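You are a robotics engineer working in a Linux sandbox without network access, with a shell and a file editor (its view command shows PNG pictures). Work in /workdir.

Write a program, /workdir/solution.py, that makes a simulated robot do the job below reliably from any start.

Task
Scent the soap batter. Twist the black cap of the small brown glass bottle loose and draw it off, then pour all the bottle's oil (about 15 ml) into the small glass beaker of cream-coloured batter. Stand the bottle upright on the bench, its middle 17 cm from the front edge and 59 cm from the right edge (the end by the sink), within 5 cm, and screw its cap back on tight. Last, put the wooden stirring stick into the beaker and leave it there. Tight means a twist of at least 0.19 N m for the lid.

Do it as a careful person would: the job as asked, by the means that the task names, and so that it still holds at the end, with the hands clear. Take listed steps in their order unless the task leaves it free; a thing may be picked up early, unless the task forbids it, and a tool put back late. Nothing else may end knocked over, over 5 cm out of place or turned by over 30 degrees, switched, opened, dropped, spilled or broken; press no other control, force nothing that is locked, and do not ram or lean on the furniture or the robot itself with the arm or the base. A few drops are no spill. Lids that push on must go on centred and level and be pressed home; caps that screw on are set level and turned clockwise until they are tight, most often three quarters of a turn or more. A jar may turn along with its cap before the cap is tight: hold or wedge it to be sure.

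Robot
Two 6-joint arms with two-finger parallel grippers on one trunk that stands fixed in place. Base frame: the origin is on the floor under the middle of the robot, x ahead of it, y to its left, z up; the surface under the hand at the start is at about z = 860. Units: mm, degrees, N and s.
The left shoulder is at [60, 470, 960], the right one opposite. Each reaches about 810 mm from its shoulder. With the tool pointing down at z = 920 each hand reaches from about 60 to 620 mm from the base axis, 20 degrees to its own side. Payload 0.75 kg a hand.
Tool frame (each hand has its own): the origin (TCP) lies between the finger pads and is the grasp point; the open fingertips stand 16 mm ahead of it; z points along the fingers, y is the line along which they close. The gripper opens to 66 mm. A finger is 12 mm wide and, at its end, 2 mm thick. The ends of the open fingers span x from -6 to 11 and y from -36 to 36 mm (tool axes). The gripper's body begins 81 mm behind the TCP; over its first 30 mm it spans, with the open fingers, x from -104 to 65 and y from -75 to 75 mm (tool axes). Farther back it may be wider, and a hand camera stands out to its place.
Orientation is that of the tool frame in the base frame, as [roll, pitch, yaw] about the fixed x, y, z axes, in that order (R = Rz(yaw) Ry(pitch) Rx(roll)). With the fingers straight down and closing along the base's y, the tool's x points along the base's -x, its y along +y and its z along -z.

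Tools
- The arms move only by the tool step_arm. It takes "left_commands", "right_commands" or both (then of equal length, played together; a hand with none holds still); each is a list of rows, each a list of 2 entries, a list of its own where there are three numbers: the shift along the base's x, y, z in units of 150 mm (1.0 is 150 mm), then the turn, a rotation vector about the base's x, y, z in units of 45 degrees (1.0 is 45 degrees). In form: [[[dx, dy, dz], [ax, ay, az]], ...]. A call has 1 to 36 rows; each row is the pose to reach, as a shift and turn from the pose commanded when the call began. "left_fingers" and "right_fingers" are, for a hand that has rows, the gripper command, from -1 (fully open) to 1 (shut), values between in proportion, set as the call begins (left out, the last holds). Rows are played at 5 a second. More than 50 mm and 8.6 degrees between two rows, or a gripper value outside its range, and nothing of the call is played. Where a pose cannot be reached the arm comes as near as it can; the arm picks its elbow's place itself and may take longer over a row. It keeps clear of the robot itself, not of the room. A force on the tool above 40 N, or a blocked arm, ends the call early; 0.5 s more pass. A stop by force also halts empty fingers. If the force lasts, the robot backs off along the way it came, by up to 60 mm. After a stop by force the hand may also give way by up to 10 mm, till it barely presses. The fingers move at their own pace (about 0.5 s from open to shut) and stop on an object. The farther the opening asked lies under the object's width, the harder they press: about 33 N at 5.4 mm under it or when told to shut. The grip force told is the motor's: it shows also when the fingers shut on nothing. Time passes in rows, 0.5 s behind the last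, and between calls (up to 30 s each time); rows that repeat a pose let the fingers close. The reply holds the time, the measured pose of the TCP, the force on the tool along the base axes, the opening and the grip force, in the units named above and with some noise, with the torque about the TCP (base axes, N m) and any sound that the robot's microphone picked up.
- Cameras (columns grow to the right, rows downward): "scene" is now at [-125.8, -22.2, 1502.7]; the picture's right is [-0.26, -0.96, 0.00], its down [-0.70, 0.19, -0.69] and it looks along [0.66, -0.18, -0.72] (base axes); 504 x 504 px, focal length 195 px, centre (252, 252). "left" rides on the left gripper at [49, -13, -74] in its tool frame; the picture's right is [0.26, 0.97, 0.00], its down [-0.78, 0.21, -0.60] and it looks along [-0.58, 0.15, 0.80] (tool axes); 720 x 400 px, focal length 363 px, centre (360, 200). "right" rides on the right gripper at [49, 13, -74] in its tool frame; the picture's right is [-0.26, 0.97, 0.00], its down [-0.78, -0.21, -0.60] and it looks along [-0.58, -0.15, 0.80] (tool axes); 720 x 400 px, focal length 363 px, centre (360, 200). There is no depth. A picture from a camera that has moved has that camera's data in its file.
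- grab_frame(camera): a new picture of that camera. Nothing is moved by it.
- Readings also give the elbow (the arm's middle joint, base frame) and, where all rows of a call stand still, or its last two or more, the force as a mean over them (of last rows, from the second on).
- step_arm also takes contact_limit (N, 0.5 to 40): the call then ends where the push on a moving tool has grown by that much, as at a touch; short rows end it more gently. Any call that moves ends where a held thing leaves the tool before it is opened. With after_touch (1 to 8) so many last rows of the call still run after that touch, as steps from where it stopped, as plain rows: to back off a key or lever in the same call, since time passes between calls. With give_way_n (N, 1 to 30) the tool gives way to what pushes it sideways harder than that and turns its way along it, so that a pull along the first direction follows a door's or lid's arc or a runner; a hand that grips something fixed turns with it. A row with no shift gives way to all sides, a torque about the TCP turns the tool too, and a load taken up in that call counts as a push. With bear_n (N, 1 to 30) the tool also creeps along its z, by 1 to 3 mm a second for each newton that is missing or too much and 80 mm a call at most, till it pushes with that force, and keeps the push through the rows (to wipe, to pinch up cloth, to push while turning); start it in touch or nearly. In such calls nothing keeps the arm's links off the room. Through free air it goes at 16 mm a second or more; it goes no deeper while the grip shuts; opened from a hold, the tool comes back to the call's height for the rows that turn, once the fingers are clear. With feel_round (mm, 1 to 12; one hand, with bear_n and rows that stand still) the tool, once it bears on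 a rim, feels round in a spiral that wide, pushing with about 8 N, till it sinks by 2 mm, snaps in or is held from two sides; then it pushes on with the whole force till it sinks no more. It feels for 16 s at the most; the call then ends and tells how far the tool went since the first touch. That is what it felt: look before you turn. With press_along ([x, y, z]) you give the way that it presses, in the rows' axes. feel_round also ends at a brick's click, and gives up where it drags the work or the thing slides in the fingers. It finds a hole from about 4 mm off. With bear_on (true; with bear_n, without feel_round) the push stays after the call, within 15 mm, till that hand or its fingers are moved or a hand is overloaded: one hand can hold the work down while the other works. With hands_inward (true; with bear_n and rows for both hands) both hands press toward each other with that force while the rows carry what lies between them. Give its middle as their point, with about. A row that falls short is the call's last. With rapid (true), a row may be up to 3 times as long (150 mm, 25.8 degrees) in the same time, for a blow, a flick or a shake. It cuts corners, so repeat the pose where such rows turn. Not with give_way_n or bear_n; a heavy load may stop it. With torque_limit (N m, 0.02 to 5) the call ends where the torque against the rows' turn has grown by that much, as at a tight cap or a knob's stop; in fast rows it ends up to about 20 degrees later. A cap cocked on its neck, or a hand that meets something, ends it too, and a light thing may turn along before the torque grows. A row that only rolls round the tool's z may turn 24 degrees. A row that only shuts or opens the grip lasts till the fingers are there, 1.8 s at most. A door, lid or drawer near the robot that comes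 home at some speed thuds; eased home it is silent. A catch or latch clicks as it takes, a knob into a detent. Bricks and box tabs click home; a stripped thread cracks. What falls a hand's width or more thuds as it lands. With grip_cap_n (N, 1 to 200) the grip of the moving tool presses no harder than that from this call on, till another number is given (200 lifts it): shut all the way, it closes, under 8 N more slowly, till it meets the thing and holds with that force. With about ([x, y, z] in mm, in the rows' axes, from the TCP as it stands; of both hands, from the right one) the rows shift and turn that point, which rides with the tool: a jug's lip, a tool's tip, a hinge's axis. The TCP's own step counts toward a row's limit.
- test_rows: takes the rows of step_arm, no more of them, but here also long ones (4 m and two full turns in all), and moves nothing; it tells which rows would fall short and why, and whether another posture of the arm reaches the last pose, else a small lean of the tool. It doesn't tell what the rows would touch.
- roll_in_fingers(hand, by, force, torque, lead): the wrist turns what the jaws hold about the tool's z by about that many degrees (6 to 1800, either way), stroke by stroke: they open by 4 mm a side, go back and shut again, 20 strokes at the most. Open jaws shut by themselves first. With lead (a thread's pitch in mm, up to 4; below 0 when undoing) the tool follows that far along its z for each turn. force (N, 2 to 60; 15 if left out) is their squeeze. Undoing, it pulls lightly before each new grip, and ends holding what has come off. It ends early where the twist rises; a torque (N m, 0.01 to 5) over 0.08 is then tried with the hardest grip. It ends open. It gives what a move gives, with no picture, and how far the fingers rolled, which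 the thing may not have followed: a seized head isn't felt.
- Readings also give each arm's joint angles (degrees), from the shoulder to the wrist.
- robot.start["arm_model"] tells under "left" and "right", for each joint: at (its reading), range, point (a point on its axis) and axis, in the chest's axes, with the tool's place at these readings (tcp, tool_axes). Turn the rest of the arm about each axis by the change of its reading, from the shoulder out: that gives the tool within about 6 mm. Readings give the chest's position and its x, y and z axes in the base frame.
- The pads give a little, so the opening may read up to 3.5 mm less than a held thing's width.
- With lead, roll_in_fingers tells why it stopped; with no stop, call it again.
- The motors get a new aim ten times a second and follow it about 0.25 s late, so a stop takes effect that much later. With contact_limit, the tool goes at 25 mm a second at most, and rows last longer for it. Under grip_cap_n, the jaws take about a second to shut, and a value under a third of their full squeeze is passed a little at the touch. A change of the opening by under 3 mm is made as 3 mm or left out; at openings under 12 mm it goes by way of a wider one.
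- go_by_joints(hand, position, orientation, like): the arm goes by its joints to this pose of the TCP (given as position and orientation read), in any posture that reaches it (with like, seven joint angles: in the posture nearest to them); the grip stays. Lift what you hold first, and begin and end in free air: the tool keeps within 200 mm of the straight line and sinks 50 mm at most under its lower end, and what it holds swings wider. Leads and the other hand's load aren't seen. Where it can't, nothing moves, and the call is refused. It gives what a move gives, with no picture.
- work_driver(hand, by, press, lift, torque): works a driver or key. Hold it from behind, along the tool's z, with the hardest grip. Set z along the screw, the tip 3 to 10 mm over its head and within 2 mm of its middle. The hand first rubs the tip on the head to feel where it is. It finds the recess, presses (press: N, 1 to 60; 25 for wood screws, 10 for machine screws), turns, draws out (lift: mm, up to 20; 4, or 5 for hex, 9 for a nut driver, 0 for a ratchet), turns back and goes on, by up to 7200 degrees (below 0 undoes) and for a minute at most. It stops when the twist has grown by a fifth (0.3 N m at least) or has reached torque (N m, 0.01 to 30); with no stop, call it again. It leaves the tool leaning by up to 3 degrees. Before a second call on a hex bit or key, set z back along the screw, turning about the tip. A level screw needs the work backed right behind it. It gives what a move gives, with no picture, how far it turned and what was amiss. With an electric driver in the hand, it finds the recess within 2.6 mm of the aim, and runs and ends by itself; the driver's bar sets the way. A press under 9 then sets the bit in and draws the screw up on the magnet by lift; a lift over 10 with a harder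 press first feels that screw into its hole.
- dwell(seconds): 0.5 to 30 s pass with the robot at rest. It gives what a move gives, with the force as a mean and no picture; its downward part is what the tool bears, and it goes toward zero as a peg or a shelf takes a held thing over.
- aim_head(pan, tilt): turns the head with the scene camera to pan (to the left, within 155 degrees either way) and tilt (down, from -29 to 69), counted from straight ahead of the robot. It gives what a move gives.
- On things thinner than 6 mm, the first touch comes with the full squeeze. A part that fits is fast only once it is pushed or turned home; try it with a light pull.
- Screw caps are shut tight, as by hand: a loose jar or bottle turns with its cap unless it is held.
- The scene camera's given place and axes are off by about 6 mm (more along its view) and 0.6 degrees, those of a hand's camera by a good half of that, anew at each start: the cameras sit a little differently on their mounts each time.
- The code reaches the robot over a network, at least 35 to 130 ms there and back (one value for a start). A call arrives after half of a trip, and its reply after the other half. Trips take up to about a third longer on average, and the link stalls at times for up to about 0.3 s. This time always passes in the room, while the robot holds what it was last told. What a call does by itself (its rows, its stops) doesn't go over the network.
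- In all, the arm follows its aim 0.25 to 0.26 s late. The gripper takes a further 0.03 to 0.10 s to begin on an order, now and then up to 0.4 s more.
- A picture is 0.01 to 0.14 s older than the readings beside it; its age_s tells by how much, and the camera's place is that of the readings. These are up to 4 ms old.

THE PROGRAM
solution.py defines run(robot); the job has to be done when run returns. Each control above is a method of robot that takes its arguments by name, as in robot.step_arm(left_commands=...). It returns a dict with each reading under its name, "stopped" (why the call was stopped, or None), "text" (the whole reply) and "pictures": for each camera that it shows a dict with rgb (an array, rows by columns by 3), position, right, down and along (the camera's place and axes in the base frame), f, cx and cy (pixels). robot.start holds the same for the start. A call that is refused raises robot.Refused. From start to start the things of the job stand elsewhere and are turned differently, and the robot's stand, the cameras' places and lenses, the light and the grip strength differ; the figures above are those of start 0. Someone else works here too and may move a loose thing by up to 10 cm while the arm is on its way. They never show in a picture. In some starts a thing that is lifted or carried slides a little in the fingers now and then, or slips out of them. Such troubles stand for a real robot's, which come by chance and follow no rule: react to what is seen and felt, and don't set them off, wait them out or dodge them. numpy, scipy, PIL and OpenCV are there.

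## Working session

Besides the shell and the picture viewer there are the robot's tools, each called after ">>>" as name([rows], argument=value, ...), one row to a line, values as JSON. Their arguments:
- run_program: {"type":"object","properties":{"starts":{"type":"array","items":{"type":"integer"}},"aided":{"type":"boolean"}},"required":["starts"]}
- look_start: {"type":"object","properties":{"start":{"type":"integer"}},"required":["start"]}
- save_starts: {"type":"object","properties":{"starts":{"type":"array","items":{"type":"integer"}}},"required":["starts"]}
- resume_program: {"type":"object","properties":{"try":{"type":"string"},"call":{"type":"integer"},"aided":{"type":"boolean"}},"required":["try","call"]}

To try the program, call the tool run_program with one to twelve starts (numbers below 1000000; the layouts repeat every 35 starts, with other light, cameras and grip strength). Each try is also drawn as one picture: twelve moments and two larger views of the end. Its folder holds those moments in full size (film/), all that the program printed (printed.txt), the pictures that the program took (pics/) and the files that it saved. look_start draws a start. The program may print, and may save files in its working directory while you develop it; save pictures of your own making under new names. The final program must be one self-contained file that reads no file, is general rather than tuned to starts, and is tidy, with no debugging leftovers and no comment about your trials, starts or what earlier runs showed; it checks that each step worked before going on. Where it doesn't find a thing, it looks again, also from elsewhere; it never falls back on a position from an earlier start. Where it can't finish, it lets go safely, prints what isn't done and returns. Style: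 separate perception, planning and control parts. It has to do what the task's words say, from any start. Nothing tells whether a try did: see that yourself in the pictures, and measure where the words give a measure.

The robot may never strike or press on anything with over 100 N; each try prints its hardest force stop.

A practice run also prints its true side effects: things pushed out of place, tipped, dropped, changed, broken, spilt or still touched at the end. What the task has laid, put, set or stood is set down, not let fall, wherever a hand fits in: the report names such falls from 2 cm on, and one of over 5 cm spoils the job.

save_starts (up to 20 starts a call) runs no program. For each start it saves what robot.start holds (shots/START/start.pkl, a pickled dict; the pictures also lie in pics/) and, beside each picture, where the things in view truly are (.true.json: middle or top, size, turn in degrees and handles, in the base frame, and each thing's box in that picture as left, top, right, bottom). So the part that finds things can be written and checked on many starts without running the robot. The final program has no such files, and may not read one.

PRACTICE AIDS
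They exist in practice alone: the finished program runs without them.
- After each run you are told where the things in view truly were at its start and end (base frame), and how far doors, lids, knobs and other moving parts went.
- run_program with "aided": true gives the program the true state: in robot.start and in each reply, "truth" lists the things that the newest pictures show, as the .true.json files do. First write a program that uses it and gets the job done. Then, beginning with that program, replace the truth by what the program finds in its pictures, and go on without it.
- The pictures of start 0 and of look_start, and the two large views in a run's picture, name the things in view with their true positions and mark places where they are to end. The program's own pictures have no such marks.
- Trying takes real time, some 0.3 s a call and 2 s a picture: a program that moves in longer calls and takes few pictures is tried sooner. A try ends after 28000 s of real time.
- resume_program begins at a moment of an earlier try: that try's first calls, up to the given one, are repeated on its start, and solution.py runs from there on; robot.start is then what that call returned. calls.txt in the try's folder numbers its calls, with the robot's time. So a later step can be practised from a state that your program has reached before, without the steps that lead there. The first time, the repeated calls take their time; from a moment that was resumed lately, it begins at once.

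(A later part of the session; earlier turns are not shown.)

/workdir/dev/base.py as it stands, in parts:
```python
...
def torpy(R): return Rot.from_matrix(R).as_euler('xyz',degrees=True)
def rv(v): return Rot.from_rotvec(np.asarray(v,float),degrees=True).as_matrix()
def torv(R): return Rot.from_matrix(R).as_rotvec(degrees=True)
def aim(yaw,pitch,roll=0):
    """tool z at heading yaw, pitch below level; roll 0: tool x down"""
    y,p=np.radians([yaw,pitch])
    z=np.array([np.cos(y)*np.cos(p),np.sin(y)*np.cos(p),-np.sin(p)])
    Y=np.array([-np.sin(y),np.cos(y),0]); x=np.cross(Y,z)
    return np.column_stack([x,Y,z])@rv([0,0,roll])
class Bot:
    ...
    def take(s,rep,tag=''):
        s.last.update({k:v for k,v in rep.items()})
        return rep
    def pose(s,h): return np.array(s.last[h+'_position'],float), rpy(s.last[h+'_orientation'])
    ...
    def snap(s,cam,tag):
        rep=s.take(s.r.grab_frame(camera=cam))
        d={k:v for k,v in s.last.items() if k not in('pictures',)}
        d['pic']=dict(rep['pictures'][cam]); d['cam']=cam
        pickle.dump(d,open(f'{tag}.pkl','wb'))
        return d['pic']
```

View /workdir/v/a.png

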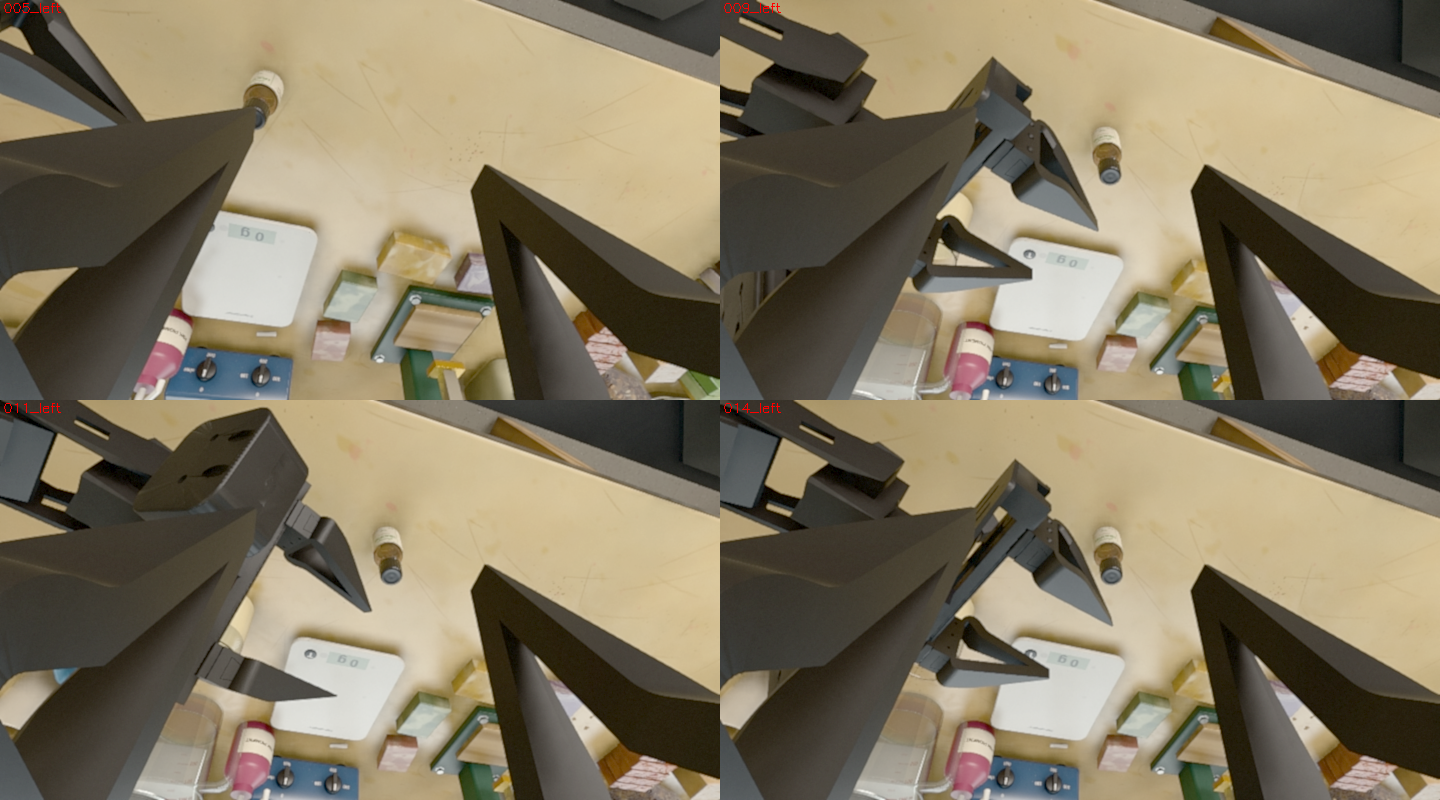

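View /workdir/v/b.png

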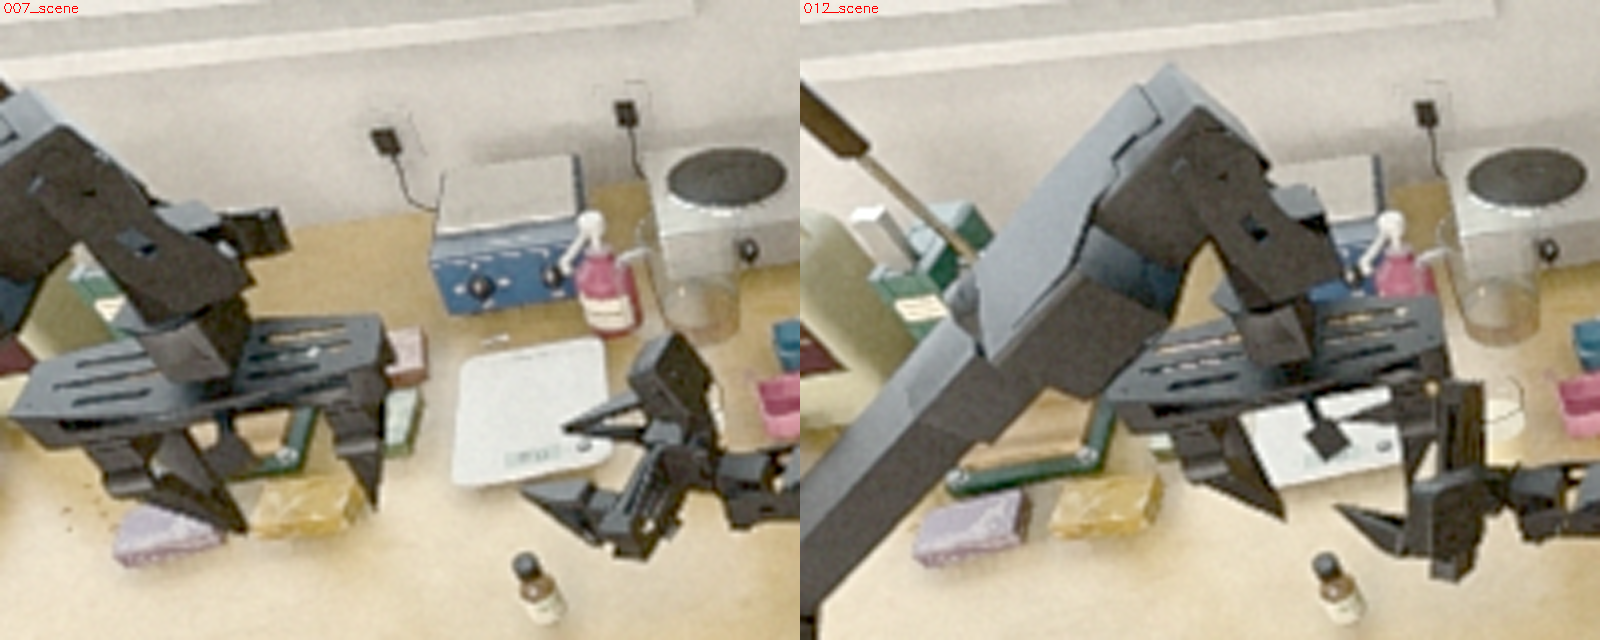

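```bash
cd /workdir; cat > dev/kin.py <<'E'
SIDE={'right':1,'left':-1}
LIM=np.array([[-175,175],[-104,70],[2,178],[-175,175],[-105,126],[-175,175]],float)
L1,L2,L3,OFF=np.hypot(300,60),300.,200.,np.degrees(np.arctan2(60,300))
R0=np.array([[0,0,1],[0,1,0],[-1,0,0]],float)
def Rx(a): return rv([a,0,0])
def Ry(a): return rv([0,a,0])
def Rz(a): return rv([0,0,a])
def shoulder(h): return np.array([60,-470*SIDE[h],960.])
def q6(q7): return np.array([q7[i] for i in (0,1,3,4,5,6)],float)
def q7(q): return [float(q[0]),float(q[1]),0.,*map(float,q[2:])]
def chain(h,q):
    s=SIDE[h]; A=Rz(s*q[0]); e=shoulder(h)+A@Ry(q[1]+OFF)@[0,0,L1]
    B=A@Ry(q[1]+q[2]-90); w=e+B[:,0]*L2
    C=B@Rx(s*q[3])@Ry(q[4])@Rx(s*q[5])
    return e,w,w+C[:,0]*L3,C@R0
def fk(h,q): return chain(h,q)[2:]
def wrap(a): return (a+180)%360-180
def ik(h,p,R):
    s=SIDE[h]; d=np.asarray(p)-R[:,2]*L3-shoulder(h); D=np.linalg.norm(d)
    if D>=L1+L2: return []
    a=np.degrees(np.arctan2(d[1],d[0])); el=np.degrees(np.arctan2(d[2],np.hypot(d[0],d[1])))
    up=el+np.degrees(np.arccos((L1**2+D**2-L2**2)/(2*L1*D))); fo=el-np.degrees(np.arccos((L2**2+D**2-L1**2)/(2*L2*D)))
    q2=90-up-OFF; q3=-fo+90-q2
    M=(Rz(a)@Ry(-fo)).T@R@R0.T
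    b=np.degrees(np.arccos(np.clip(M[0,0],-1,1))); c=np.degrees(np.arctan2(M[1,0],-M[2,0])); e=np.degrees(np.arctan2(M[0,1],M[0,2]))
    return [np.array([s*a,q2,q3,wrap(s*c+k),g*b,wrap(s*e+k)]) for g,k in((1,0),(-1,180))]
E
cat > dev/t1.py <<'E'
exec(open('dev/base.py').read()); exec(open('dev/kin.py').read())
np.set_printoptions(precision=1,suppress=True,linewidth=150)
for s in (0,4):
  d=pickle.load(open(f'shots/{s}/start.pkl','rb'))
  for h in SIDE:
    p,R=fk(h,q6(d[h+'_joint angles'])); print(h,p,d[h+'_position'],torpy(R),d[h+'_orientation'],ik(h,p,R)[0])
for b in [(330,140),(380,190),(330,90),(370,90),(420,140)]:
    for yaw in (15,25,35,45,55,66):
        print(b,yaw,*ik('right',[*b,898],aim(yaw,36,180)))
print('left')
for b in [(330,140),(380,190),(370,90)]:
    for yaw in (-60,0,30,90): print(b,yaw,ik('left',[*b,943],aim(yaw,90,0))[0])
print('pour')
for b in [(396,-17),(485,-28),(574,3),(613,46)]:
    for yaw in (15,30,45,60):
        print(b,yaw,*ik('right',[*b,1010],aim(yaw,5,0)))
print('stick')
for b in [(720,-280),(770,-230),(770,-280)]:
    for pt in (0,20,30,40): print(b,pt,*ik('right',[*b,1030],aim(0,pt,0)),*ik('right',[*b,1140],aim(0,pt,0)))
E
python3 dev/t1.py
```

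```text
right [ 279.5  -80.4 1160.8] [279.3, -80.7, 1161.1] [-179.6   -0.2 -179.9] [-179.5, -0.3, 180.0] [ 60.6  30.3  24.7   0.  125.5  60.5]
left [ 262.2  124.  1160.8] [262.4, 124.7, 1161.6] [179.3  -0.4 179.8] [179.3, -0.3, 179.9] [ 59.7  13.9  51.7   0.  115.2  59.5]
right [ 300.9 -469.7 1157.7] [300.7, -469.7, 1157.8] [ 179.9   -0.5 -179.8] [180.0, -0.4, -179.9] [  0.  -19.2  90.8   0.1 108.9  -0.2]
left [ 269.9  105.9 1160.8] [270.0, 106.2, 1161.1] [179.4  -0.5 179.9] [179.3, -0.4, 179.9] [ 60.   19.5  43.1   0.1 118.2  59.9]
(330, 140) 15 [ 78.7  57.2  43.6 -54.9  62.4 -96.7] [ 78.7  57.2  43.6 125.1 -62.4  83.3]
(330, 140) 25 [ 77.2  50.3  57.1 -57.2  49.5 -97.7] [ 77.2  50.3  57.1 122.8 -49.5  82.3]
(330, 140) 35 [  75.1   45.7   66.1  -58.7   37.6 -101.1] [ 75.1  45.7  66.1 121.3 -37.6  78.9]
(330, 140) 45 [  72.6   42.5   72.2  -57.9   26.2 -107.9] [ 72.6  42.5  72.2 122.1 -26.2  72.1]
(330, 140) 55 [  69.6   40.5   75.9  -48.9   15.7 -123.4] [ 69.6  40.5  75.9 131.1 -15.7  56.6]
(330, 140) 66 [  66.2   39.8   77.3   -0.9    8.9 -179.1] [ 66.2  39.8  77.3 179.1  -8.9   0.9]
(380, 190) 15
(380, 190) 25
(380, 190) 35 [  71.7   65.4   27.4  -41.1   47.4 -125.8] [ 71.7  65.4  27.4 138.9 -47.4  54.2]
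(380, 190) 45 [  69.4   58.5   41.   -36.1   34.5 -134.1] [ 69.4  58.5  41.  143.9 -34.5  45.9]
(380, 190) 55 [  66.7   55.6   46.9  -22.1   25.8 -153. ] [ 66.7  55.6  46.9 157.9 -25.8  27. ]
(380, 190) 66 [ 63.6  54.8  48.4   5.   22.9 174. ] [  63.6   54.8   48.4 -175.   -22.9   -6. ]
(330, 90) 15 [ 77.6  44.7  68.  -60.9  55.3 -85.7] [ 77.6  44.7  68.  119.1 -55.3  94.3]
(330, 90) 25 [ 75.9  40.1  76.7 -64.9  43.9 -87.2] [ 75.9  40.1  76.7 115.1 -43.9  92.8]
(330, 90) 35 [ 73.6  36.6  83.3 -69.   32.7 -89.4] [ 73.6  36.6  83.3 111.  -32.7  90.6]
(330, 90) 45 [ 70.8  34.1  88.  -72.5  21.6 -92.9] [ 70.8  34.1  88.  107.5 -21.6  87.1]
(330, 90) 55 [  67.5   32.6   90.8  -72.    10.6 -100.9] [ 67.5  32.6  90.8 108.  -10.6  79.1]
(330, 90) 66 [ 63.6  32.2  91.6  39.5   3.  139.1] [  63.6   32.2   91.6 -140.5   -3.   -40.9]
(370, 90) 15 [ 73.5  46.8  63.9 -59.9  52.9 -90.1] [ 73.5  46.8  63.9 120.1 -52.9  89.9]
(370, 90) 25 [ 71.6  42.2  72.7 -63.   41.3 -92.2] [ 71.6  42.2  72.7 117.  -41.3  87.8]
(370, 90) 35 [ 69.2  38.8  79.1 -65.7  29.9 -95.8] [ 69.2  38.8  79.1 114.3 -29.9  84.2]
(370, 90) 45 [  66.3   36.5   83.5  -65.7   18.8 -102.6] [ 66.3  36.5  83.5 114.3 -18.8  77.4]
(370, 90) 55 [  63.1   35.3   85.7  -51.3    8.4 -124.3] [ 63.1  35.3  85.7 128.7  -8.4  55.7]
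(370, 90) 66 [ 59.4  35.2  85.8  46.5   7.4 129.8] [  59.4   35.2   85.8 -133.5   -7.4  -50.2]
(420, 140) 15
(420, 140) 25 [  68.5   58.2   41.7  -49.3   47.2 -112.5] [ 68.5  58.2  41.7 130.7 -47.2  67.5]
(420, 140) 35 [  66.3   52.8   52.2  -47.3   34.9 -118.8] [ 66.3  52.8  52.2 132.7 -34.9  61.2]
(420, 140) 45 [  63.6   49.7   58.2  -38.7   24.4 -132.7] [ 63.6  49.7  58.2 141.3 -24.4  47.3]
(420, 140) 55 [  60.8   48.3   61.   -15.7   17.5 -161.6] [ 60.8  48.3  61.  164.3 -17.5  18.4]
(420, 140) 66 [ 57.5  48.5  60.6  22.1  18.4 153.9] [  57.5   48.5   60.6 -157.9  -18.4  -26.1]
left
(330, 140) -60 [50.7 15.9 91.4  0.  72.7 -9.3]
(330, 140) 0 [50.7 15.9 91.4  0.  72.7 50.7]
(330, 140) 30 [50.7 15.9 91.4  0.  72.7 80.7]
(330, 140) 90 [ 50.7  15.9  91.4   0.   72.7 140.7]
(380, 190) -60 [ 41.2  15.7  91.7   0.   72.6 -18.8]
(380, 190) 0 [41.2 15.7 91.7  0.  72.6 41.2]
(380, 190) 30 [41.2 15.7 91.7  0.  72.6 71.2]
(380, 190) 90 [ 41.2  15.7  91.7   0.   72.6 131.2]
(370, 90) -60 [50.8 28.3 71.8  0.  79.9 -9.2]
(370, 90) 0 [50.8 28.3 71.8  0.  79.9 50.8]
(370, 90) 30 [50.8 28.3 71.8  0.  79.9 80.8]
(370, 90) 90 [ 50.8  28.3  71.8   0.   79.9 140.8]
pour
(396, -17) 15 [  70.3   25.7  100.5 -107.9   59.4  129.5] [ 70.3  25.7 100.5  72.1 -59.4 -50.5]
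(396, -17) 30 [  65.2   20.2  109.9 -128.6   47.3  143.1] [ 65.2  20.2 109.9  51.4 -47.3 -36.9]
(396, -17) 45 [  58.    17.2  115.  -159.1   39.   164.6] [ 58.   17.2 115.   20.9 -39.  -15.4]
(396, -17) 60 [  49.9   17.   115.3  163.6   38.4 -167.9] [ 49.9  17.  115.3 -16.4 -38.4  12.1]
(485, -28) 15 [  59.2   30.    92.7 -114.2   49.6  129.7] [ 59.2  30.   92.7  65.8 -49.6 -50.3]
(485, -28) 30 [  53.6   25.5  100.7 -139.7   38.   148.4] [ 53.6  25.5 100.7  40.3 -38.  -31.6]
(485, -28) 45 [  46.7   23.8  103.7 -176.9   32.6  177.5] [ 46.7  23.8 103.7   3.1 -32.6  -2.5]
(485, -28) 60 [  39.6   25.1  101.5  144.5   36.7 -152.1] [ 39.6  25.1 101.5 -35.5 -36.7  27.9]
(574, 3) 15 [  52.7   43.6   67.6 -108.5   39.9  117.4] [ 52.7  43.6  67.6  71.5 -39.9 -62.6]
(574, 3) 30 [  47.6   38.9   76.5 -137.5   26.4  142.2] [ 47.6  38.9  76.5  42.5 -26.4 -37.8]
(574, 3) 45 [  41.7   37.7   78.7  171.    21.6 -171.9] [ 41.7  37.7  78.7  -9.  -21.6   8.1]
(574, 3) 60 [  35.9   40.    74.5  126.1   30.2 -132.4] [ 35.9  40.   74.5 -53.9 -30.2  47.6]
(613, 46) 15 [ 52.2  59.9  36.1 -89.6  37.   93.3] [ 52.2  59.9  36.1  90.4 -37.  -86.7]
(613, 46) 30 [  47.6   51.7   52.1 -115.2   19.4  118.1] [ 47.6  51.7  52.1  64.8 -19.4 -61.9]
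(613, 46) 45 [  42.3   49.9   55.6  165.5   10.8 -166. ] [ 42.3  49.9  55.6 -14.5 -10.8  14. ]
(613, 46) 60 [  37.1   53.1   49.4  106.3   23.8 -109.8] [ 37.1  53.1  49.4 -73.7 -23.8  70.2]
stick
(720, -280) 0 [  22.4   37.1   79.2 -137.    34.1  142.4] [ 22.4  37.1  79.2  43.  -34.1 -37.6] [  22.4   30.    69.6 -111.9   24.3  113.8] [ 22.4  30.   69.6  68.1 -24.3 -66.2]
(720, -280) 20 [ 21.9  34.3  70.3 -72.4  21.6  79. ] [  21.9   34.3   70.3  107.6  -21.6 -101. ] [ 21.9  32.   53.  -40.1  33.   43.1] [  21.9   32.    53.   139.9  -33.  -136.9]
(720, -280) 30 [ 21.3  36.   61.2 -38.5  30.4  45.5] [  21.3   36.    61.2  141.5  -30.4 -134.5] [ 21.3  38.7  35.2 -24.1  50.5  26.9] [  21.3   38.7   35.2  155.9  -50.5 -153.1]
(720, -280) 40 [ 20.6  40.8  47.2 -21.9  46.   29.2] [  20.6   40.8   47.2  158.1  -46.  -150.8]
(770, -230) 0 [  25.2   51.4   52.1 -116.4   28.4  119.5] [ 25.2  51.4  52.1  63.6 -28.4 -60.5] [ 25.2  48.7  36.2 -79.2  25.7  78.1] [  25.2   48.7   36.2  100.8  -25.7 -101.9]
(770, -230) 20 [ 24.7  52.5  36.8 -48.1  31.8  52.4] [  24.7   52.5   36.8  131.9  -31.8 -127.6]
(770, -230) 30
(770, -230) 40
(770, -280) 0 [  20.4   46.5   61.5 -129.7   27.   133. ] [ 20.4  46.5  61.5  50.3 -27.  -47. ] [ 20.4  41.7  49.1 -92.2  20.4  92.3] [ 20.4  41.7  49.1  87.8 -20.4 -87.7]
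(770, -280) 20 [ 20.   45.8  49.5 -51.2  24.4  55.6] [  20.    45.8   49.5  128.8  -24.4 -124.4]
(770, -280) 30 [ 19.5  50.9  33.8 -26.8  39.9  31.2] [  19.5   50.9   33.8  153.2  -39.9 -148.8]
(770, -280) 40
```

```bash
cd /workdir; cat > dev/bot.py <<'E'
np.set_printoptions(precision=1,suppress=True,linewidth=170)
class Bot2(Bot):
    def __init__(s,robot):
        super().__init__(robot); s.cmd={h:s.pose(h) for h in SIDE}; s.n=0
    def q(s,h): return q6(s.last[h+'_joint angles'])
    def play(s,h,poses,fingers=None,**kw):
        for i in range(0,len(poses),36):
            p0,R_0=s.cmd[h]; part=poses[i:i+36]
            a={h+'_commands':[[list((p-p0)/150),list(torv(R@R_0.T)/45)] for p,R in part]}
            if fingers is not None: a[h+'_fingers']=fingers
            rep=s.take(s.r.step_arm(**a,**kw))
            if rep['stopped']:
                print('STOP',rep['stopped']); s.cmd[h]=s.pose(h); return rep
            s.cmd[h]=part[-1]
        extra=[l for l in rep['text'].split('\n') if not l.startswith(('left_','right_','time_s','chest','head','left joints','right joints'))]
        if extra: print('  TEXT',extra)
        return rep
    def line(s,h,p,R=None,step=25,ang=6,hold=0,**kw):
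        p0,R_0=s.cmd[h]; R=R_0 if R is None else R; p=np.asarray(p,float); w=torv(R@R_0.T)
        n=int(max(1,np.ceil(np.linalg.norm(p-p0)/step),np.ceil(np.linalg.norm(w)/ang)))
        poses=[(p0+(p-p0)*k/n,rv(w*k/n)@R_0) for k in range(1,n+1)]
        return s.play(h,poses+poses[-1:]*hold,**kw)
    def near(s,h,p,R,like=None):
        like=s.q(h) if like is None else like
        return min(ik(h,p,R),key=lambda q:abs(q-like).sum())
    def joints(s,h,q,step=30,ang=7,**kw):
        q0=s.near(h,*s.cmd[h]); n=1
        while True:
            poses=[fk(h,q0+(q-q0)*k/n) for k in range(n+1)]
            if all(np.linalg.norm(a[0]-b[0])<=step and np.linalg.norm(torv(a[1]@b[1].T))<=ang for a,b in zip(poses,poses[1:])): break
            n+=1
        return s.play(h,poses[1:],**kw)
    def err(s,h,tag=''):
        p,R=s.pose(h); c,C=s.cmd[h]; L=s.last
        print(f"{tag:8s} t={L['time_s']} {h[0]} p={p} e={p-c} r={torv(R@C.T)} q={s.q(h)} F={L[h+'_contact_force']} T={L[h+'_ft_torque']} w={L[h+'_grip_width']} ff={L[h+'_finger_force']}")
    def pic(s,cam,tag=''):
        s.n+=1; return s.snap(cam,f'p{s.n:03d}_{cam}_{tag}')
    def truth(s,name):
        return next((t for t in s.last.get('truth',[]) if t['name']==name),None)
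E
cat > dev/e2.py <<'E'
def run(robot):
    b=Bot2(robot); B=np.array(b.truth('oil dropper bottle')['centre'][:2])
    b.line('left',[B[0],B[1],1120],aim(0,90)); b.err('left','up'); b.pic('left')
    for z in (1050,990):
        b.line('left',[*B,z]); b.err('left',f'z{z}'); b.pic('left')
    for yaw in (35,-55,-145,-55):
        b.line('left',[*B,990],aim(yaw,90),ang=8); b.err('left',f'yaw{yaw}'); b.pic('left')
    for d in ([2,0,0],[2,0,0],[2,0,0],[2,0,0],[-2,0,0],[-2,0,0],[-2,0,0],[-2,0,0],[0,2,0],[0,2,0],[0,2,0],[0,-2,0],[0,-2,0],[0,-2,0],[0,0,2],[0,0,2],[0,0,2],[0,0,-2],[0,0,-2],[0,0,-2]):
        b.line('left',b.cmd['left'][0]+d); b.err('left',str(d))
    b.take(robot.dwell(seconds=3)); b.err('left','dwell')
    b.line('left',[B[0],B[1]+120,1130],aim(0,90)); b.err('left','away'); b.pic('left')
    R=aim(35,38,180); T=np.array([*B,900])
    b.joints('right',ik('right',T-R[:,2]*120+[0,0,100],R)[0]); b.err('right','pre'); b.pic('right')
    for back,up in ((120,20),(70,20),(40,20)):
        b.line('right',T-R[:,2]*back+[0,0,up]); b.err('right',f'b{back}'); b.pic('right')
    b.pic('left'); b.pic('scene')
    for d in ([2,0,0],[2,0,0],[2,0,0],[-2,0,0],[-2,0,0],[-2,0,0],[0,0,2],[0,0,2],[0,0,2],[0,0,-2],[0,0,-2],[0,0,-2]):
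        b.line('right',b.cmd['right'][0]+d); b.err('right',str(d))
    b.take(robot.dwell(seconds=3)); b.err('right','dwell')
    b.line('right',T-R[:,2]*120+[0,0,120])
    for p,R in (([450,-60,1080],aim(35,30,180)),([600,-280,1080],aim(0,20,180)),([650,-280,1040],aim(10,20,180))):
        b.joints('right',ik('right',p,R)[0]); b.err('right','far'); b.pic('right')
E
cat dev/base.py dev/kin.py dev/bot.py dev/e2.py > solution.py
```

```text
(no output)
```

>>> run_program(starts=[0,1,2], aided=true)

```text
start 0: the program ran to its end; ended at 70 s after 67 calls; force stops 0; side effects: none; picture: runs/005_start0/film.png
truly, at the start (base frame, mm): oil dropper bottle middle [330.0, 140.0, 900.0], turned -60.0 degrees; batter beaker middle [485.0, -28.0, 907.0], turned 55.0 degrees; soap bench top [675.0, 550.0, 860.0], turned -90.0 degrees; stirring stick middle [720.0, -280.0, 959.0], turned -90.0 degrees; lid middle [330.0, 140.0, 934.0], turned -60.0 degrees; soap mould middle [525.0, -150.0, 878.0], turned -90.0 degrees; kitchen scale tare button middle [524.0, 95.0, 879.0], slid to -0.0 (shut 0.0, open 2.0); rubber stamp middle [520.0, -280.0, 899.0], turned -90.0 degrees
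truly, at the end (base frame, mm): oil dropper bottle middle [330.0, 140.0, 900.0], turned -60.0 degrees; batter beaker middle [485.0, -28.0, 907.0], turned 55.0 degrees; soap bench top [675.0, 550.0, 860.0], turned -90.0 degrees; stirring stick middle [720.0, -280.0, 959.0], turned -90.0 degrees; tool pot middle [720.0, -280.0, 905.0], turned -90.0 degrees; soap mould middle [630.0, -190.0, 878.0], turned -90.0 degrees; rubber stamp middle [520.0, -280.0, 899.0], turned -90.0 degrees; lid middle [330.0, 140.0, 934.0], turned -60.0 degrees; ink pad middle [720.0, -430.0, 868.0], turned -90.0 degrees; right hot plate heat dial middle [818.0, -375.0, 903.0], turned to 210.0 degrees (shut 210.0, open 0.0); soap mould middle [525.0, -150.0, 878.0], turned -90.0 degrees; batch card middle [530.0, -420.0, 860.0], turned -87.0 degrees; left hot plate heat dial middle [818.0, -145.0, 903.0], turned to 210.0 degrees (shut 210.0, open 0.0); measuring jug middle [720.0, -50.0, 932.0], turned 110.0 degrees; fresh calendula soap bar middle [520.0, 375.0, 872.0], turned -96.0 degrees; hot plate middle [960.0, -260.0, 902.0], turned -90.0 degrees
truly, parts that move: kitchen scale tare button slides from 0 (shut) to 2 (open) mm: -0 at the start, -0 to -0 on the way, -0 at the end; press lever turns from 0 (shut) to 90 (open) degrees: -0 at the start, -0 to -0 on the way, -0 at the end; pink pigment pump slides from 0 (shut) to 13 (open) mm: -0 at the start, -0 to -0 on the way, -0 at the end; press ram slides from 0 (shut) to 38 (open) mm: -0 at the start, -0 to -0 on the way, -0 at the end; right hot plate heat dial turns from 210 (shut) to 0 (open) degrees: 210 at the start, 210 to 210 on the way, 210 at the end; left hot plate heat dial turns from 210 (shut) to 0 (open) degrees: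 210 at the start, 210 to 210 on the way, 210 at the end
=[-4.6 -6.4 -0.4] r=[-2.2  0.6 -1. ] q=[  77.    37.4   70.1  -50.5   44.1 -109.1] F=[-6.1, -19.7, 0.2] T=[-0.33, -0.12, -0.35] w=66.0 ff=0.0
[-2, 0, 0] t=51.9 r p=[305.9 115.7 944.2] e=[-2.3 -6.2 -0.4] r=[-2.2  0.6 -1.1] q=[  76.9   37.4   70.   -50.5   44.1 -109.1] F=[-5.0, -20.8, 0.6] T=[-0.15, -0.12, -0.15] w=66.0 ff=0.0
[-2, 0, 0] t=52.6 r p=[305.8 115.8 944.3] e=[-0.4 -6.1 -0.3] r=[-2.1  0.6 -1.1] q=[  77.    37.5   70.   -50.5   44.1 -109.1] F=[-2.4, -10.4, 1.5] T=[-0.03, 0.04, -0.02] w=66.0 ff=0.1
[-2, 0, 0] t=53.4 r p=[303.6 116.8 944.5] e=[-0.6 -5.1 -0.1] r=[-2.   0.7 -1. ] q=[  77.2   37.5   70.   -50.6   44.1 -108.7] F=[0.8, -1.3, 2.4] T=[0.04, 0.1, 0.04] w=66.0 ff=0.0
[0, 0, 2] t=54.2 r p=[303.1 117.  944.3] e=[-1.1 -4.9 -2.3] r=[-2.   0.7 -1.1] q=[  77.2   37.5   70.   -50.6   44.1 -108.7] F=[-0.9, -9.0, 0.5] T=[0.29, 0.03, 0.32] w=66.0 ff=0.0
[0, 0, 2] t=55.0 r p=[302.9 116.6 944. ] e=[-1.3 -5.3 -4.6] r=[-2.2  0.7 -0.9] q=[  77.3   37.5   70.   -50.4   44.3 -109. ] F=[-2.2, -12.1, -0.9] T=[0.3, -0.02, 0.29] w=66.0 ff=0.2
[0, 0, 2] t=55.7 r p=[302.8 116.2 943.7] e=[-1.4 -5.7 -6.9] r=[-2.4  0.7 -1. ] q=[  77.3   37.5   69.9  -50.2   44.4 -109.2] F=[-1.8, -10.1, -2.1] T=[0.32, -0.08, 0.36] w=66.0 ff=0.0
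[0, 0, -2] t=56.5 r p=[302.8 116.3 943.9] e=[-1.4 -5.6 -4.7] r=[-2.4  0.8 -1. ] q=[  77.3   37.5   69.9  -50.2   44.5 -109.2] F=[-1.8, -13.8, -1.0] T=[0.19, 0.03, 0.25] w=66.0 ff=0.2
[0, 0, -2] t=57.3 r p=[302.9 116.4 944.1] e=[-1.3 -5.5 -2.5] r=[-2.3  0.7 -1. ] q=[  77.3   37.5   69.9  -50.3   44.5 -109.1] F=[-1.8, -8.6, 2.1] T=[-0.05, 0.14, -0.11] w=66.0 ff=0.2
[0, 0, -2] t=58.1 r p=[303.4 116.8 944.6] e=[-0.8 -5.1 -0. ] r=[-2.1  0.6 -1.2] q=[  77.3   37.5   69.9  -50.6   44.4 -108.6] F=[1.1, 5.4, 4.0] T=[-0.28, 0.04, -0.36] w=66.0 ff=0.1
dwell    t=61.6 r p=[302.8 116.6 943.5] e=[-1.4 -5.3 -1.1] r=[-2.1  0.6 -1.1] q=[  77.3   37.6   70.   -50.6   44.3 -108.6] F=[-0.7, 0.8, 3.5] T=[-0.27, 0.02, -0.29] w=66.0 ff=0.1
far      t=66.0 r p=[ 450.6  -58.7 1064.6] e=[  0.6   1.3 -15.4] r=[-2.9  1.9 -1. ] q=[  51.9   10.8   92.7  -37.9   26.1 -136.2] F=[10.3, 15.1, 0.8] T=[-0.2, 0.16, -0.22] w=66.0 ff=0.1
far      t=68.7 r p=[ 597.7 -280.  1085.9] e=[-2.3 -0.   5.9] r=[-0.1  0.9 -0.8] q=[ 28.8  10.6  96.3 -77.2  28.3 -93.2] F=[1.9, 0.7, 5.0] T=[0.16, 0.03, 0.21] w=66.0 ff=0.1
far      t=70.1 r p=[ 645.1 -282.8 1040.1] e=[-4.9 -2.8  0.1] r=[-1.   1.7 -1.1] q=[ 21.6  18.8  92.8 -87.1  12.  -88.9] F=[-12.5, -3.2, 3.2] T=[-0.13, 0.0, -0.38] w=66.0 ff=0.1

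start 1: the program ran to its end; ended at 68 s after 67 calls; force stops 0; side effects: none; picture: runs/005_start1/film.png
truly, at the start (base frame, mm): oil dropper bottle middle [330.0, 140.0, 900.0], turned -60.0 degrees; batter beaker middle [574.0, 3.0, 907.0], turned 174.0 degrees; soap bench top [675.0, 550.0, 860.0], turned -90.0 degrees; stirring stick middle [720.0, -280.0, 959.0], turned -90.0 degrees; lid middle [330.0, 140.0, 934.0], turned -60.0 degrees; kitchen scale tare button middle [524.0, 95.0, 879.0], slid to -0.0 (shut 0.0, open 2.0); soap mould middle [525.0, -150.0, 878.0], turned -90.0 degrees; fresh calendula soap bar middle [520.0, 375.0, 872.0], turned -96.0 degrees; rubber stamp middle [520.0, -280.0, 899.0], turned -90.0 degrees; kitchen scale middle [610.0, 150.0, 869.0], turned -90.0 degrees; press lever middle [648.0, 430.0, 1174.0], turned to -0.0 degrees (shut 0.0, open 90.0); fresh juniper soap bar middle [625.0, 310.0, 872.0], turned -5.0 degrees
truly, at the end (base frame, mm): oil dropper bottle middle [330.0, 140.0, 900.0], turned -60.0 degrees; batter beaker middle [574.0, 3.0, 907.0], turned 174.0 degrees; soap bench top [675.0, 550.0, 860.0], turned -90.0 degrees; stirring stick middle [720.0, -280.0, 959.0], turned -90.0 degrees; tool pot middle [720.0, -280.0, 905.0], turned -90.0 degrees; soap mould middle [630.0, -190.0, 878.0], turned -90.0 degrees; rubber stamp middle [520.0, -280.0, 899.0], turned -90.0 degrees; ink pad middle [720.0, -430.0, 868.0], turned -90.0 degrees; right hot plate heat dial middle [818.0, -375.0, 903.0], turned to 210.0 degrees (shut 210.0, open 0.0); lid middle [330.0, 140.0, 934.0], turned -60.0 degrees; batch card middle [530.0, -420.0, 860.0], turned -87.0 degrees; soap mould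 middle [525.0, -150.0, 878.0], turned -90.0 degrees; left hot plate heat dial middle [818.0, -145.0, 903.0], turned to 210.0 degrees (shut 210.0, open 0.0); measuring jug middle [720.0, -50.0, 932.0], turned 110.0 degrees; fresh calendula soap bar middle [520.0, 375.0, 872.0], turned -96.0 degrees; hot plate middle [960.0, -260.0, 902.0], turned -90.0 degrees
truly, parts that move: kitchen scale tare button slides from 0 (shut) to 2 (open) mm: -0 at the start, -0 to -0 on the way, -0 at the end; press lever turns from 0 (shut) to 90 (open) degrees: -0 at the start, -0 to -0 on the way, -0 at the end; pink pigment pump slides from 0 (shut) to 13 (open) mm: -0 at the start, -0 to -0 on the way, -0 at the end; press ram slides from 0 (shut) to 38 (open) mm: -0 at the start, -0 to -0 on the way, -0 at the end; right hot plate heat dial turns from 210 (shut) to 0 (open) degrees: 210 at the start, 210 to 210 on the way, 210 at the end; left hot plate heat dial turns from 210 (shut) to 0 (open) degrees: 210 at the start, 210 to 210 on the way, 210 at the end
4.1 -6.4 -0.4] r=[-2.   0.5 -1. ] q=[  76.9   37.3   70.3  -50.6   43.8 -108.9] F=[-5.5, -15.2, 0.9] T=[-0.31, -0.09, -0.33] w=66.0 ff=0.0
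[-2, 0, 0] t=50.1 r p=[306.4 115.5 944.3] e=[-1.8 -6.4 -0.3] r=[-2.   0.5 -0.9] q=[  76.8   37.3   70.3  -50.6   43.8 -108.9] F=[-2.3, -9.2, 1.8] T=[-0.16, 0.02, -0.16] w=66.0 ff=0.0
[-2, 0, 0] t=50.9 r p=[306.4 115.6 944.3] e=[ 0.2 -6.3 -0.3] r=[-1.9  0.6 -1. ] q=[  76.9   37.4   70.3  -50.6   43.8 -108.9] F=[-3.5, -11.4, 1.5] T=[-0.01, 0.06, 0.02] w=66.0 ff=0.1
[-2, 0, 0] t=51.6 r p=[304.2 116.5 944.3] e=[ 0.  -5.4 -0.3] r=[-1.8  0.7 -1. ] q=[  77.1   37.4   70.2  -50.7   43.8 -108.6] F=[-0.5, -4.3, 3.9] T=[0.12, 0.08, 0.1] w=66.0 ff=0.1
[0, 0, 2] t=52.4 r p=[303.8 116.7 944.2] e=[-0.4 -5.2 -2.4] r=[-1.8  0.7 -0.9] q=[  77.1   37.4   70.2  -50.7   43.8 -108.6] F=[-1.1, -10.4, 0.0] T=[0.33, 0.01, 0.33] w=66.0 ff=0.0
[0, 0, 2] t=53.1 r p=[303.7 116.2 944.1] e=[-0.5 -5.7 -4.5] r=[-2.   0.7 -0.9] q=[  77.1   37.4   70.2  -50.6   43.9 -108.8] F=[-1.9, -11.3, -0.7] T=[0.3, -0.03, 0.32] w=66.0 ff=0.0
[0, 0, 2] t=53.9 r p=[303.2 115.7 943.6] e=[-1.  -6.2 -7. ] r=[-2.3  0.7 -0.9] q=[  77.2   37.4   70.2  -50.4   44.2 -109.1] F=[-1.3, -12.2, -2.7] T=[0.3, -0.09, 0.36] w=66.0 ff=0.1
[0, 0, -2] t=54.6 r p=[302.6 116.  943.8] e=[-1.6 -5.9 -4.8] r=[-2.3  0.7 -0.9] q=[  77.2   37.4   70.2  -50.4   44.2 -109.1] F=[-0.9, -12.2, -1.0] T=[0.17, 0.06, 0.2] w=66.0 ff=0.1
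[0, 0, -2] t=55.4 r p=[302.8 116.1 944.1] e=[-1.4 -5.8 -2.5] r=[-2.2  0.7 -1. ] q=[  77.2   37.4   70.1  -50.5   44.2 -108.8] F=[-1.3, -9.2, 1.1] T=[-0.06, 0.09, -0.07] w=66.0 ff=0.1
[0, 0, -2] t=56.1 r p=[303.  116.4 944.4] e=[-1.2 -5.5 -0.2] r=[-1.9  0.6 -1.1] q=[  77.3   37.4   70.1  -50.7   44.2 -108.5] F=[-1.8, -7.0, 2.9] T=[-0.18, 0.06, -0.21] w=66.0 ff=0.2
dwell    t=59.7 r p=[302.6 116.8 944.1] e=[-1.6 -5.1 -0.5] r=[-1.9  0.6 -1.1] q=[  77.3   37.5   70.1  -50.7   44.2 -108.5] F=[-1.1, -5.5, 1.9] T=[-0.18, 0.07, -0.21] w=66.0 ff=0.1
far      t=64.0 r p=[ 450.1  -58.7 1066.1] e=[  0.1   1.3 -13.9] r=[-2.9  1.9 -1. ] q=[  52.    10.7   92.5  -37.5   26.4 -136.5] F=[9.5, 16.4, 2.7] T=[-0.32, 0.07, -0.24] w=66.0 ff=0.0
far      t=66.6 r p=[ 598.  -279.6 1087.8] e=[-2.   0.4  7.8] r=[-0.3  1.3 -0.6] q=[ 28.7  10.5  95.8 -75.2  28.2 -95.6] F=[-0.6, -1.0, 4.6] T=[0.11, 0.03, 0.18] w=66.0 ff=0.0
far      t=67.8 r p=[ 644.1 -283.3 1039. ] e=[-5.9 -3.3 -1. ] r=[-1.1  1.8 -1.4] q=[ 21.8  18.7  93.  -86.9  12.5 -88.9] F=[-14.9, -4.5, 3.2] T=[-0.06, 0.02, -0.35] w=66.0 ff=0.1

start 2: the program ran to its end; ended at 71 s after 67 calls; force stops 0; side effects: none; picture: runs/005_start2/film.png
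truly, at the start (base frame, mm): oil dropper bottle middle [330.0, 140.0, 900.0], turned -60.0 degrees; batter beaker middle [530.0, -3.0, 907.0], turned -15.0 degrees; soap bench top [675.0, 550.0, 860.0], turned -90.0 degrees; stirring stick middle [720.0, -280.0, 959.0], turned -90.0 degrees; lid middle [330.0, 140.0, 934.0], turned -60.0 degrees; kitchen scale tare button middle [524.0, 95.0, 879.0], slid to -0.0 (shut 0.0, open 2.0); soap mould middle [525.0, -150.0, 878.0], turned -90.0 degrees; rubber stamp middle [520.0, -280.0, 899.0], turned -90.0 degrees; kitchen scale middle [610.0, 150.0, 869.0], turned -90.0 degrees
truly, at the end (base frame, mm): oil dropper bottle middle [330.0, 140.0, 900.0], turned -60.0 degrees; batter beaker middle [530.0, -3.0, 907.0], turned -15.0 degrees; stirring stick middle [720.0, -280.0, 959.0], turned -90.0 degrees; tool pot middle [720.0, -280.0, 905.0], turned -90.0 degrees; soap mould middle [630.0, -190.0, 878.0], turned -90.0 degrees; rubber stamp middle [520.0, -280.0, 899.0], turned -90.0 degrees; lid middle [330.0, 140.0, 934.0], turned -60.0 degrees; ink pad middle [720.0, -430.0, 868.0], turned -90.0 degrees; soap mould middle [525.0, -150.0, 878.0], turned -90.0 degrees; right hot plate heat dial middle [818.0, -375.0, 903.0], turned to 210.0 degrees (shut 210.0, open 0.0); batch card middle [530.0, -420.0, 860.0], turned -87.0 degrees; left hot plate heat dial middle [818.0, -145.0, 903.0], turned to 210.0 degrees (shut 210.0, open 0.0); measuring jug middle [720.0, -50.0, 932.0], turned 110.0 degrees; fresh calendula soap bar middle [520.0, 375.0, 872.0], turned -96.0 degrees; hot plate middle [960.0, -260.0, 902.0], turned -90.0 degrees; pink pigment pump middle [753.0, 51.0, 1004.0], slid to -0.0 (shut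 0.0, open 13.0)
truly, parts that move: kitchen scale tare button slides from 0 (shut) to 2 (open) mm: -0 at the start, -0 to -0 on the way, -0 at the end; press lever turns from 0 (shut) to 90 (open) degrees: -0 at the start, -0 to -0 on the way, -0 at the end; pink pigment pump slides from 0 (shut) to 13 (open) mm: -0 at the start, -0 to -0 on the way, -0 at the end; press ram slides from 0 (shut) to 38 (open) mm: -0 at the start, -0 to -0 on the way, -0 at the end; right hot plate heat dial turns from 210 (shut) to 0 (open) degrees: 210 at the start, 210 to 210 on the way, 210 at the end; left hot plate heat dial turns from 210 (shut) to 0 (open) degrees: 210 at the start, 210 to 210 on the way, 210 at the end
1.5] e=[-3.2 -6.1 -3.1] r=[-2.2  0.5 -1. ] q=[  76.8   37.7   70.1  -50.7   43.8 -108.9] F=[-6.3, -20.9, 0.6] T=[-0.29, -0.14, -0.34] w=66.1 ff=0.1
[-2, 0, 0] t=52.1 r p=[307.1 116.  941.7] e=[-1.1 -5.9 -2.9] r=[-2.2  0.6 -1.1] q=[  76.8   37.7   70.1  -50.7   43.8 -108.9] F=[-4.5, -19.0, 0.2] T=[-0.04, -0.08, 0.0] w=66.1 ff=0.1
[-2, 0, 0] t=52.9 r p=[306.2 116.7 941.8] e=[ 0.  -5.2 -2.8] r=[-2.   0.7 -1.1] q=[  76.9   37.7   70.   -50.7   43.8 -108.7] F=[-1.0, -8.0, 0.6] T=[-0.05, 0.1, 0.0] w=66.1 ff=0.1
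[-2, 0, 0] t=53.7 r p=[303.7 117.5 941.9] e=[-0.5 -4.4 -2.7] r=[-1.8  0.7 -0.9] q=[  77.2   37.8   70.   -50.8   43.8 -108.4] F=[0.5, -1.0, 2.1] T=[0.16, 0.12, 0.1] w=66.1 ff=0.0
[0, 0, 2] t=54.5 r p=[303.7 117.3 941.7] e=[-0.5 -4.6 -4.9] r=[-1.9  0.6 -1. ] q=[  77.2   37.8   70.   -50.8   43.8 -108.5] F=[-0.7, -10.6, -0.7] T=[0.28, -0.05, 0.31] w=66.1 ff=0.1
[0, 0, 2] t=55.3 r p=[303.6 117.  941.5] e=[-0.6 -4.9 -7.1] r=[-2.1  0.7 -0.9] q=[  77.2   37.8   70.   -50.7   43.9 -108.6] F=[-1.8, -9.6, -1.4] T=[0.28, -0.08, 0.32] w=66.1 ff=0.0
[0, 0, 2] t=56.1 r p=[303.3 116.8 941.3] e=[-0.9 -5.1 -9.3] r=[-2.3  0.7 -1. ] q=[  77.2   37.8   70.   -50.5   44.1 -108.9] F=[-0.7, -8.8, -1.8] T=[0.25, -0.05, 0.35] w=66.1 ff=0.0
[0, 0, -2] t=56.9 r p=[303.3 116.9 941.4] e=[-0.9 -5.  -7.2] r=[-2.3  0.7 -1. ] q=[  77.2   37.8   70.   -50.5   44.1 -108.9] F=[-2.4, -12.0, -1.4] T=[0.19, 0.04, 0.18] w=66.1 ff=0.0
[0, 0, -2] t=57.6 r p=[303.  117.2 941.8] e=[-1.2 -4.7 -4.8] r=[-2.2  0.7 -1. ] q=[  77.3   37.8   69.9  -50.6   44.1 -108.6] F=[-0.3, -6.4, 2.7] T=[-0.01, 0.1, -0.03] w=66.1 ff=0.2
[0, 0, -2] t=58.4 r p=[303.2 117.5 941.9] e=[-1.  -4.4 -2.7] r=[-1.9  0.6 -1.2] q=[  77.3   37.8   69.9  -50.9   44.1 -108.3] F=[1.2, 6.2, 3.4] T=[-0.27, 0.1, -0.35] w=66.1 ff=0.0
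dwell    t=62.0 r p=[303.1 117.3 941.1] e=[-1.1 -4.6 -3.5] r=[-2.1  0.6 -1. ] q=[  77.3   37.8   70.   -50.9   44.  -108.3] F=[0.8, 3.0, 1.7] T=[-0.23, 0.07, -0.26] w=66.1 ff=0.1
far      t=66.6 r p=[ 448.4  -58.7 1066.4] e=[ -1.6   1.3 -13.6] r=[-2.9  1.9 -1. ] q=[  52.2   10.4   92.8  -37.9   26.4 -136.1] F=[11.0, 16.9, 3.2] T=[-0.32, 0.2, -0.26] w=66.1 ff=0.0
far      t=69.4 r p=[ 597.8 -280.3 1086.6] e=[-2.2 -0.3  6.6] r=[-0.2  0.9 -0.7] q=[ 28.7  10.5  96.3 -77.   28.1 -93.6] F=[2.9, 0.4, 5.1] T=[0.25, 0.0, 0.39] w=66.1 ff=0.0
far      t=70.8 r p=[ 642.9 -281.6 1038.7] e=[-7.1 -1.6 -1.3] r=[-0.9  1.7 -1.1] q=[ 21.9  18.7  93.3 -88.6  12.2 -87.1] F=[-12.9, -3.5, 2.8] T=[-0.11, -0.04, -0.36] w=66.1 ff=0.0
```

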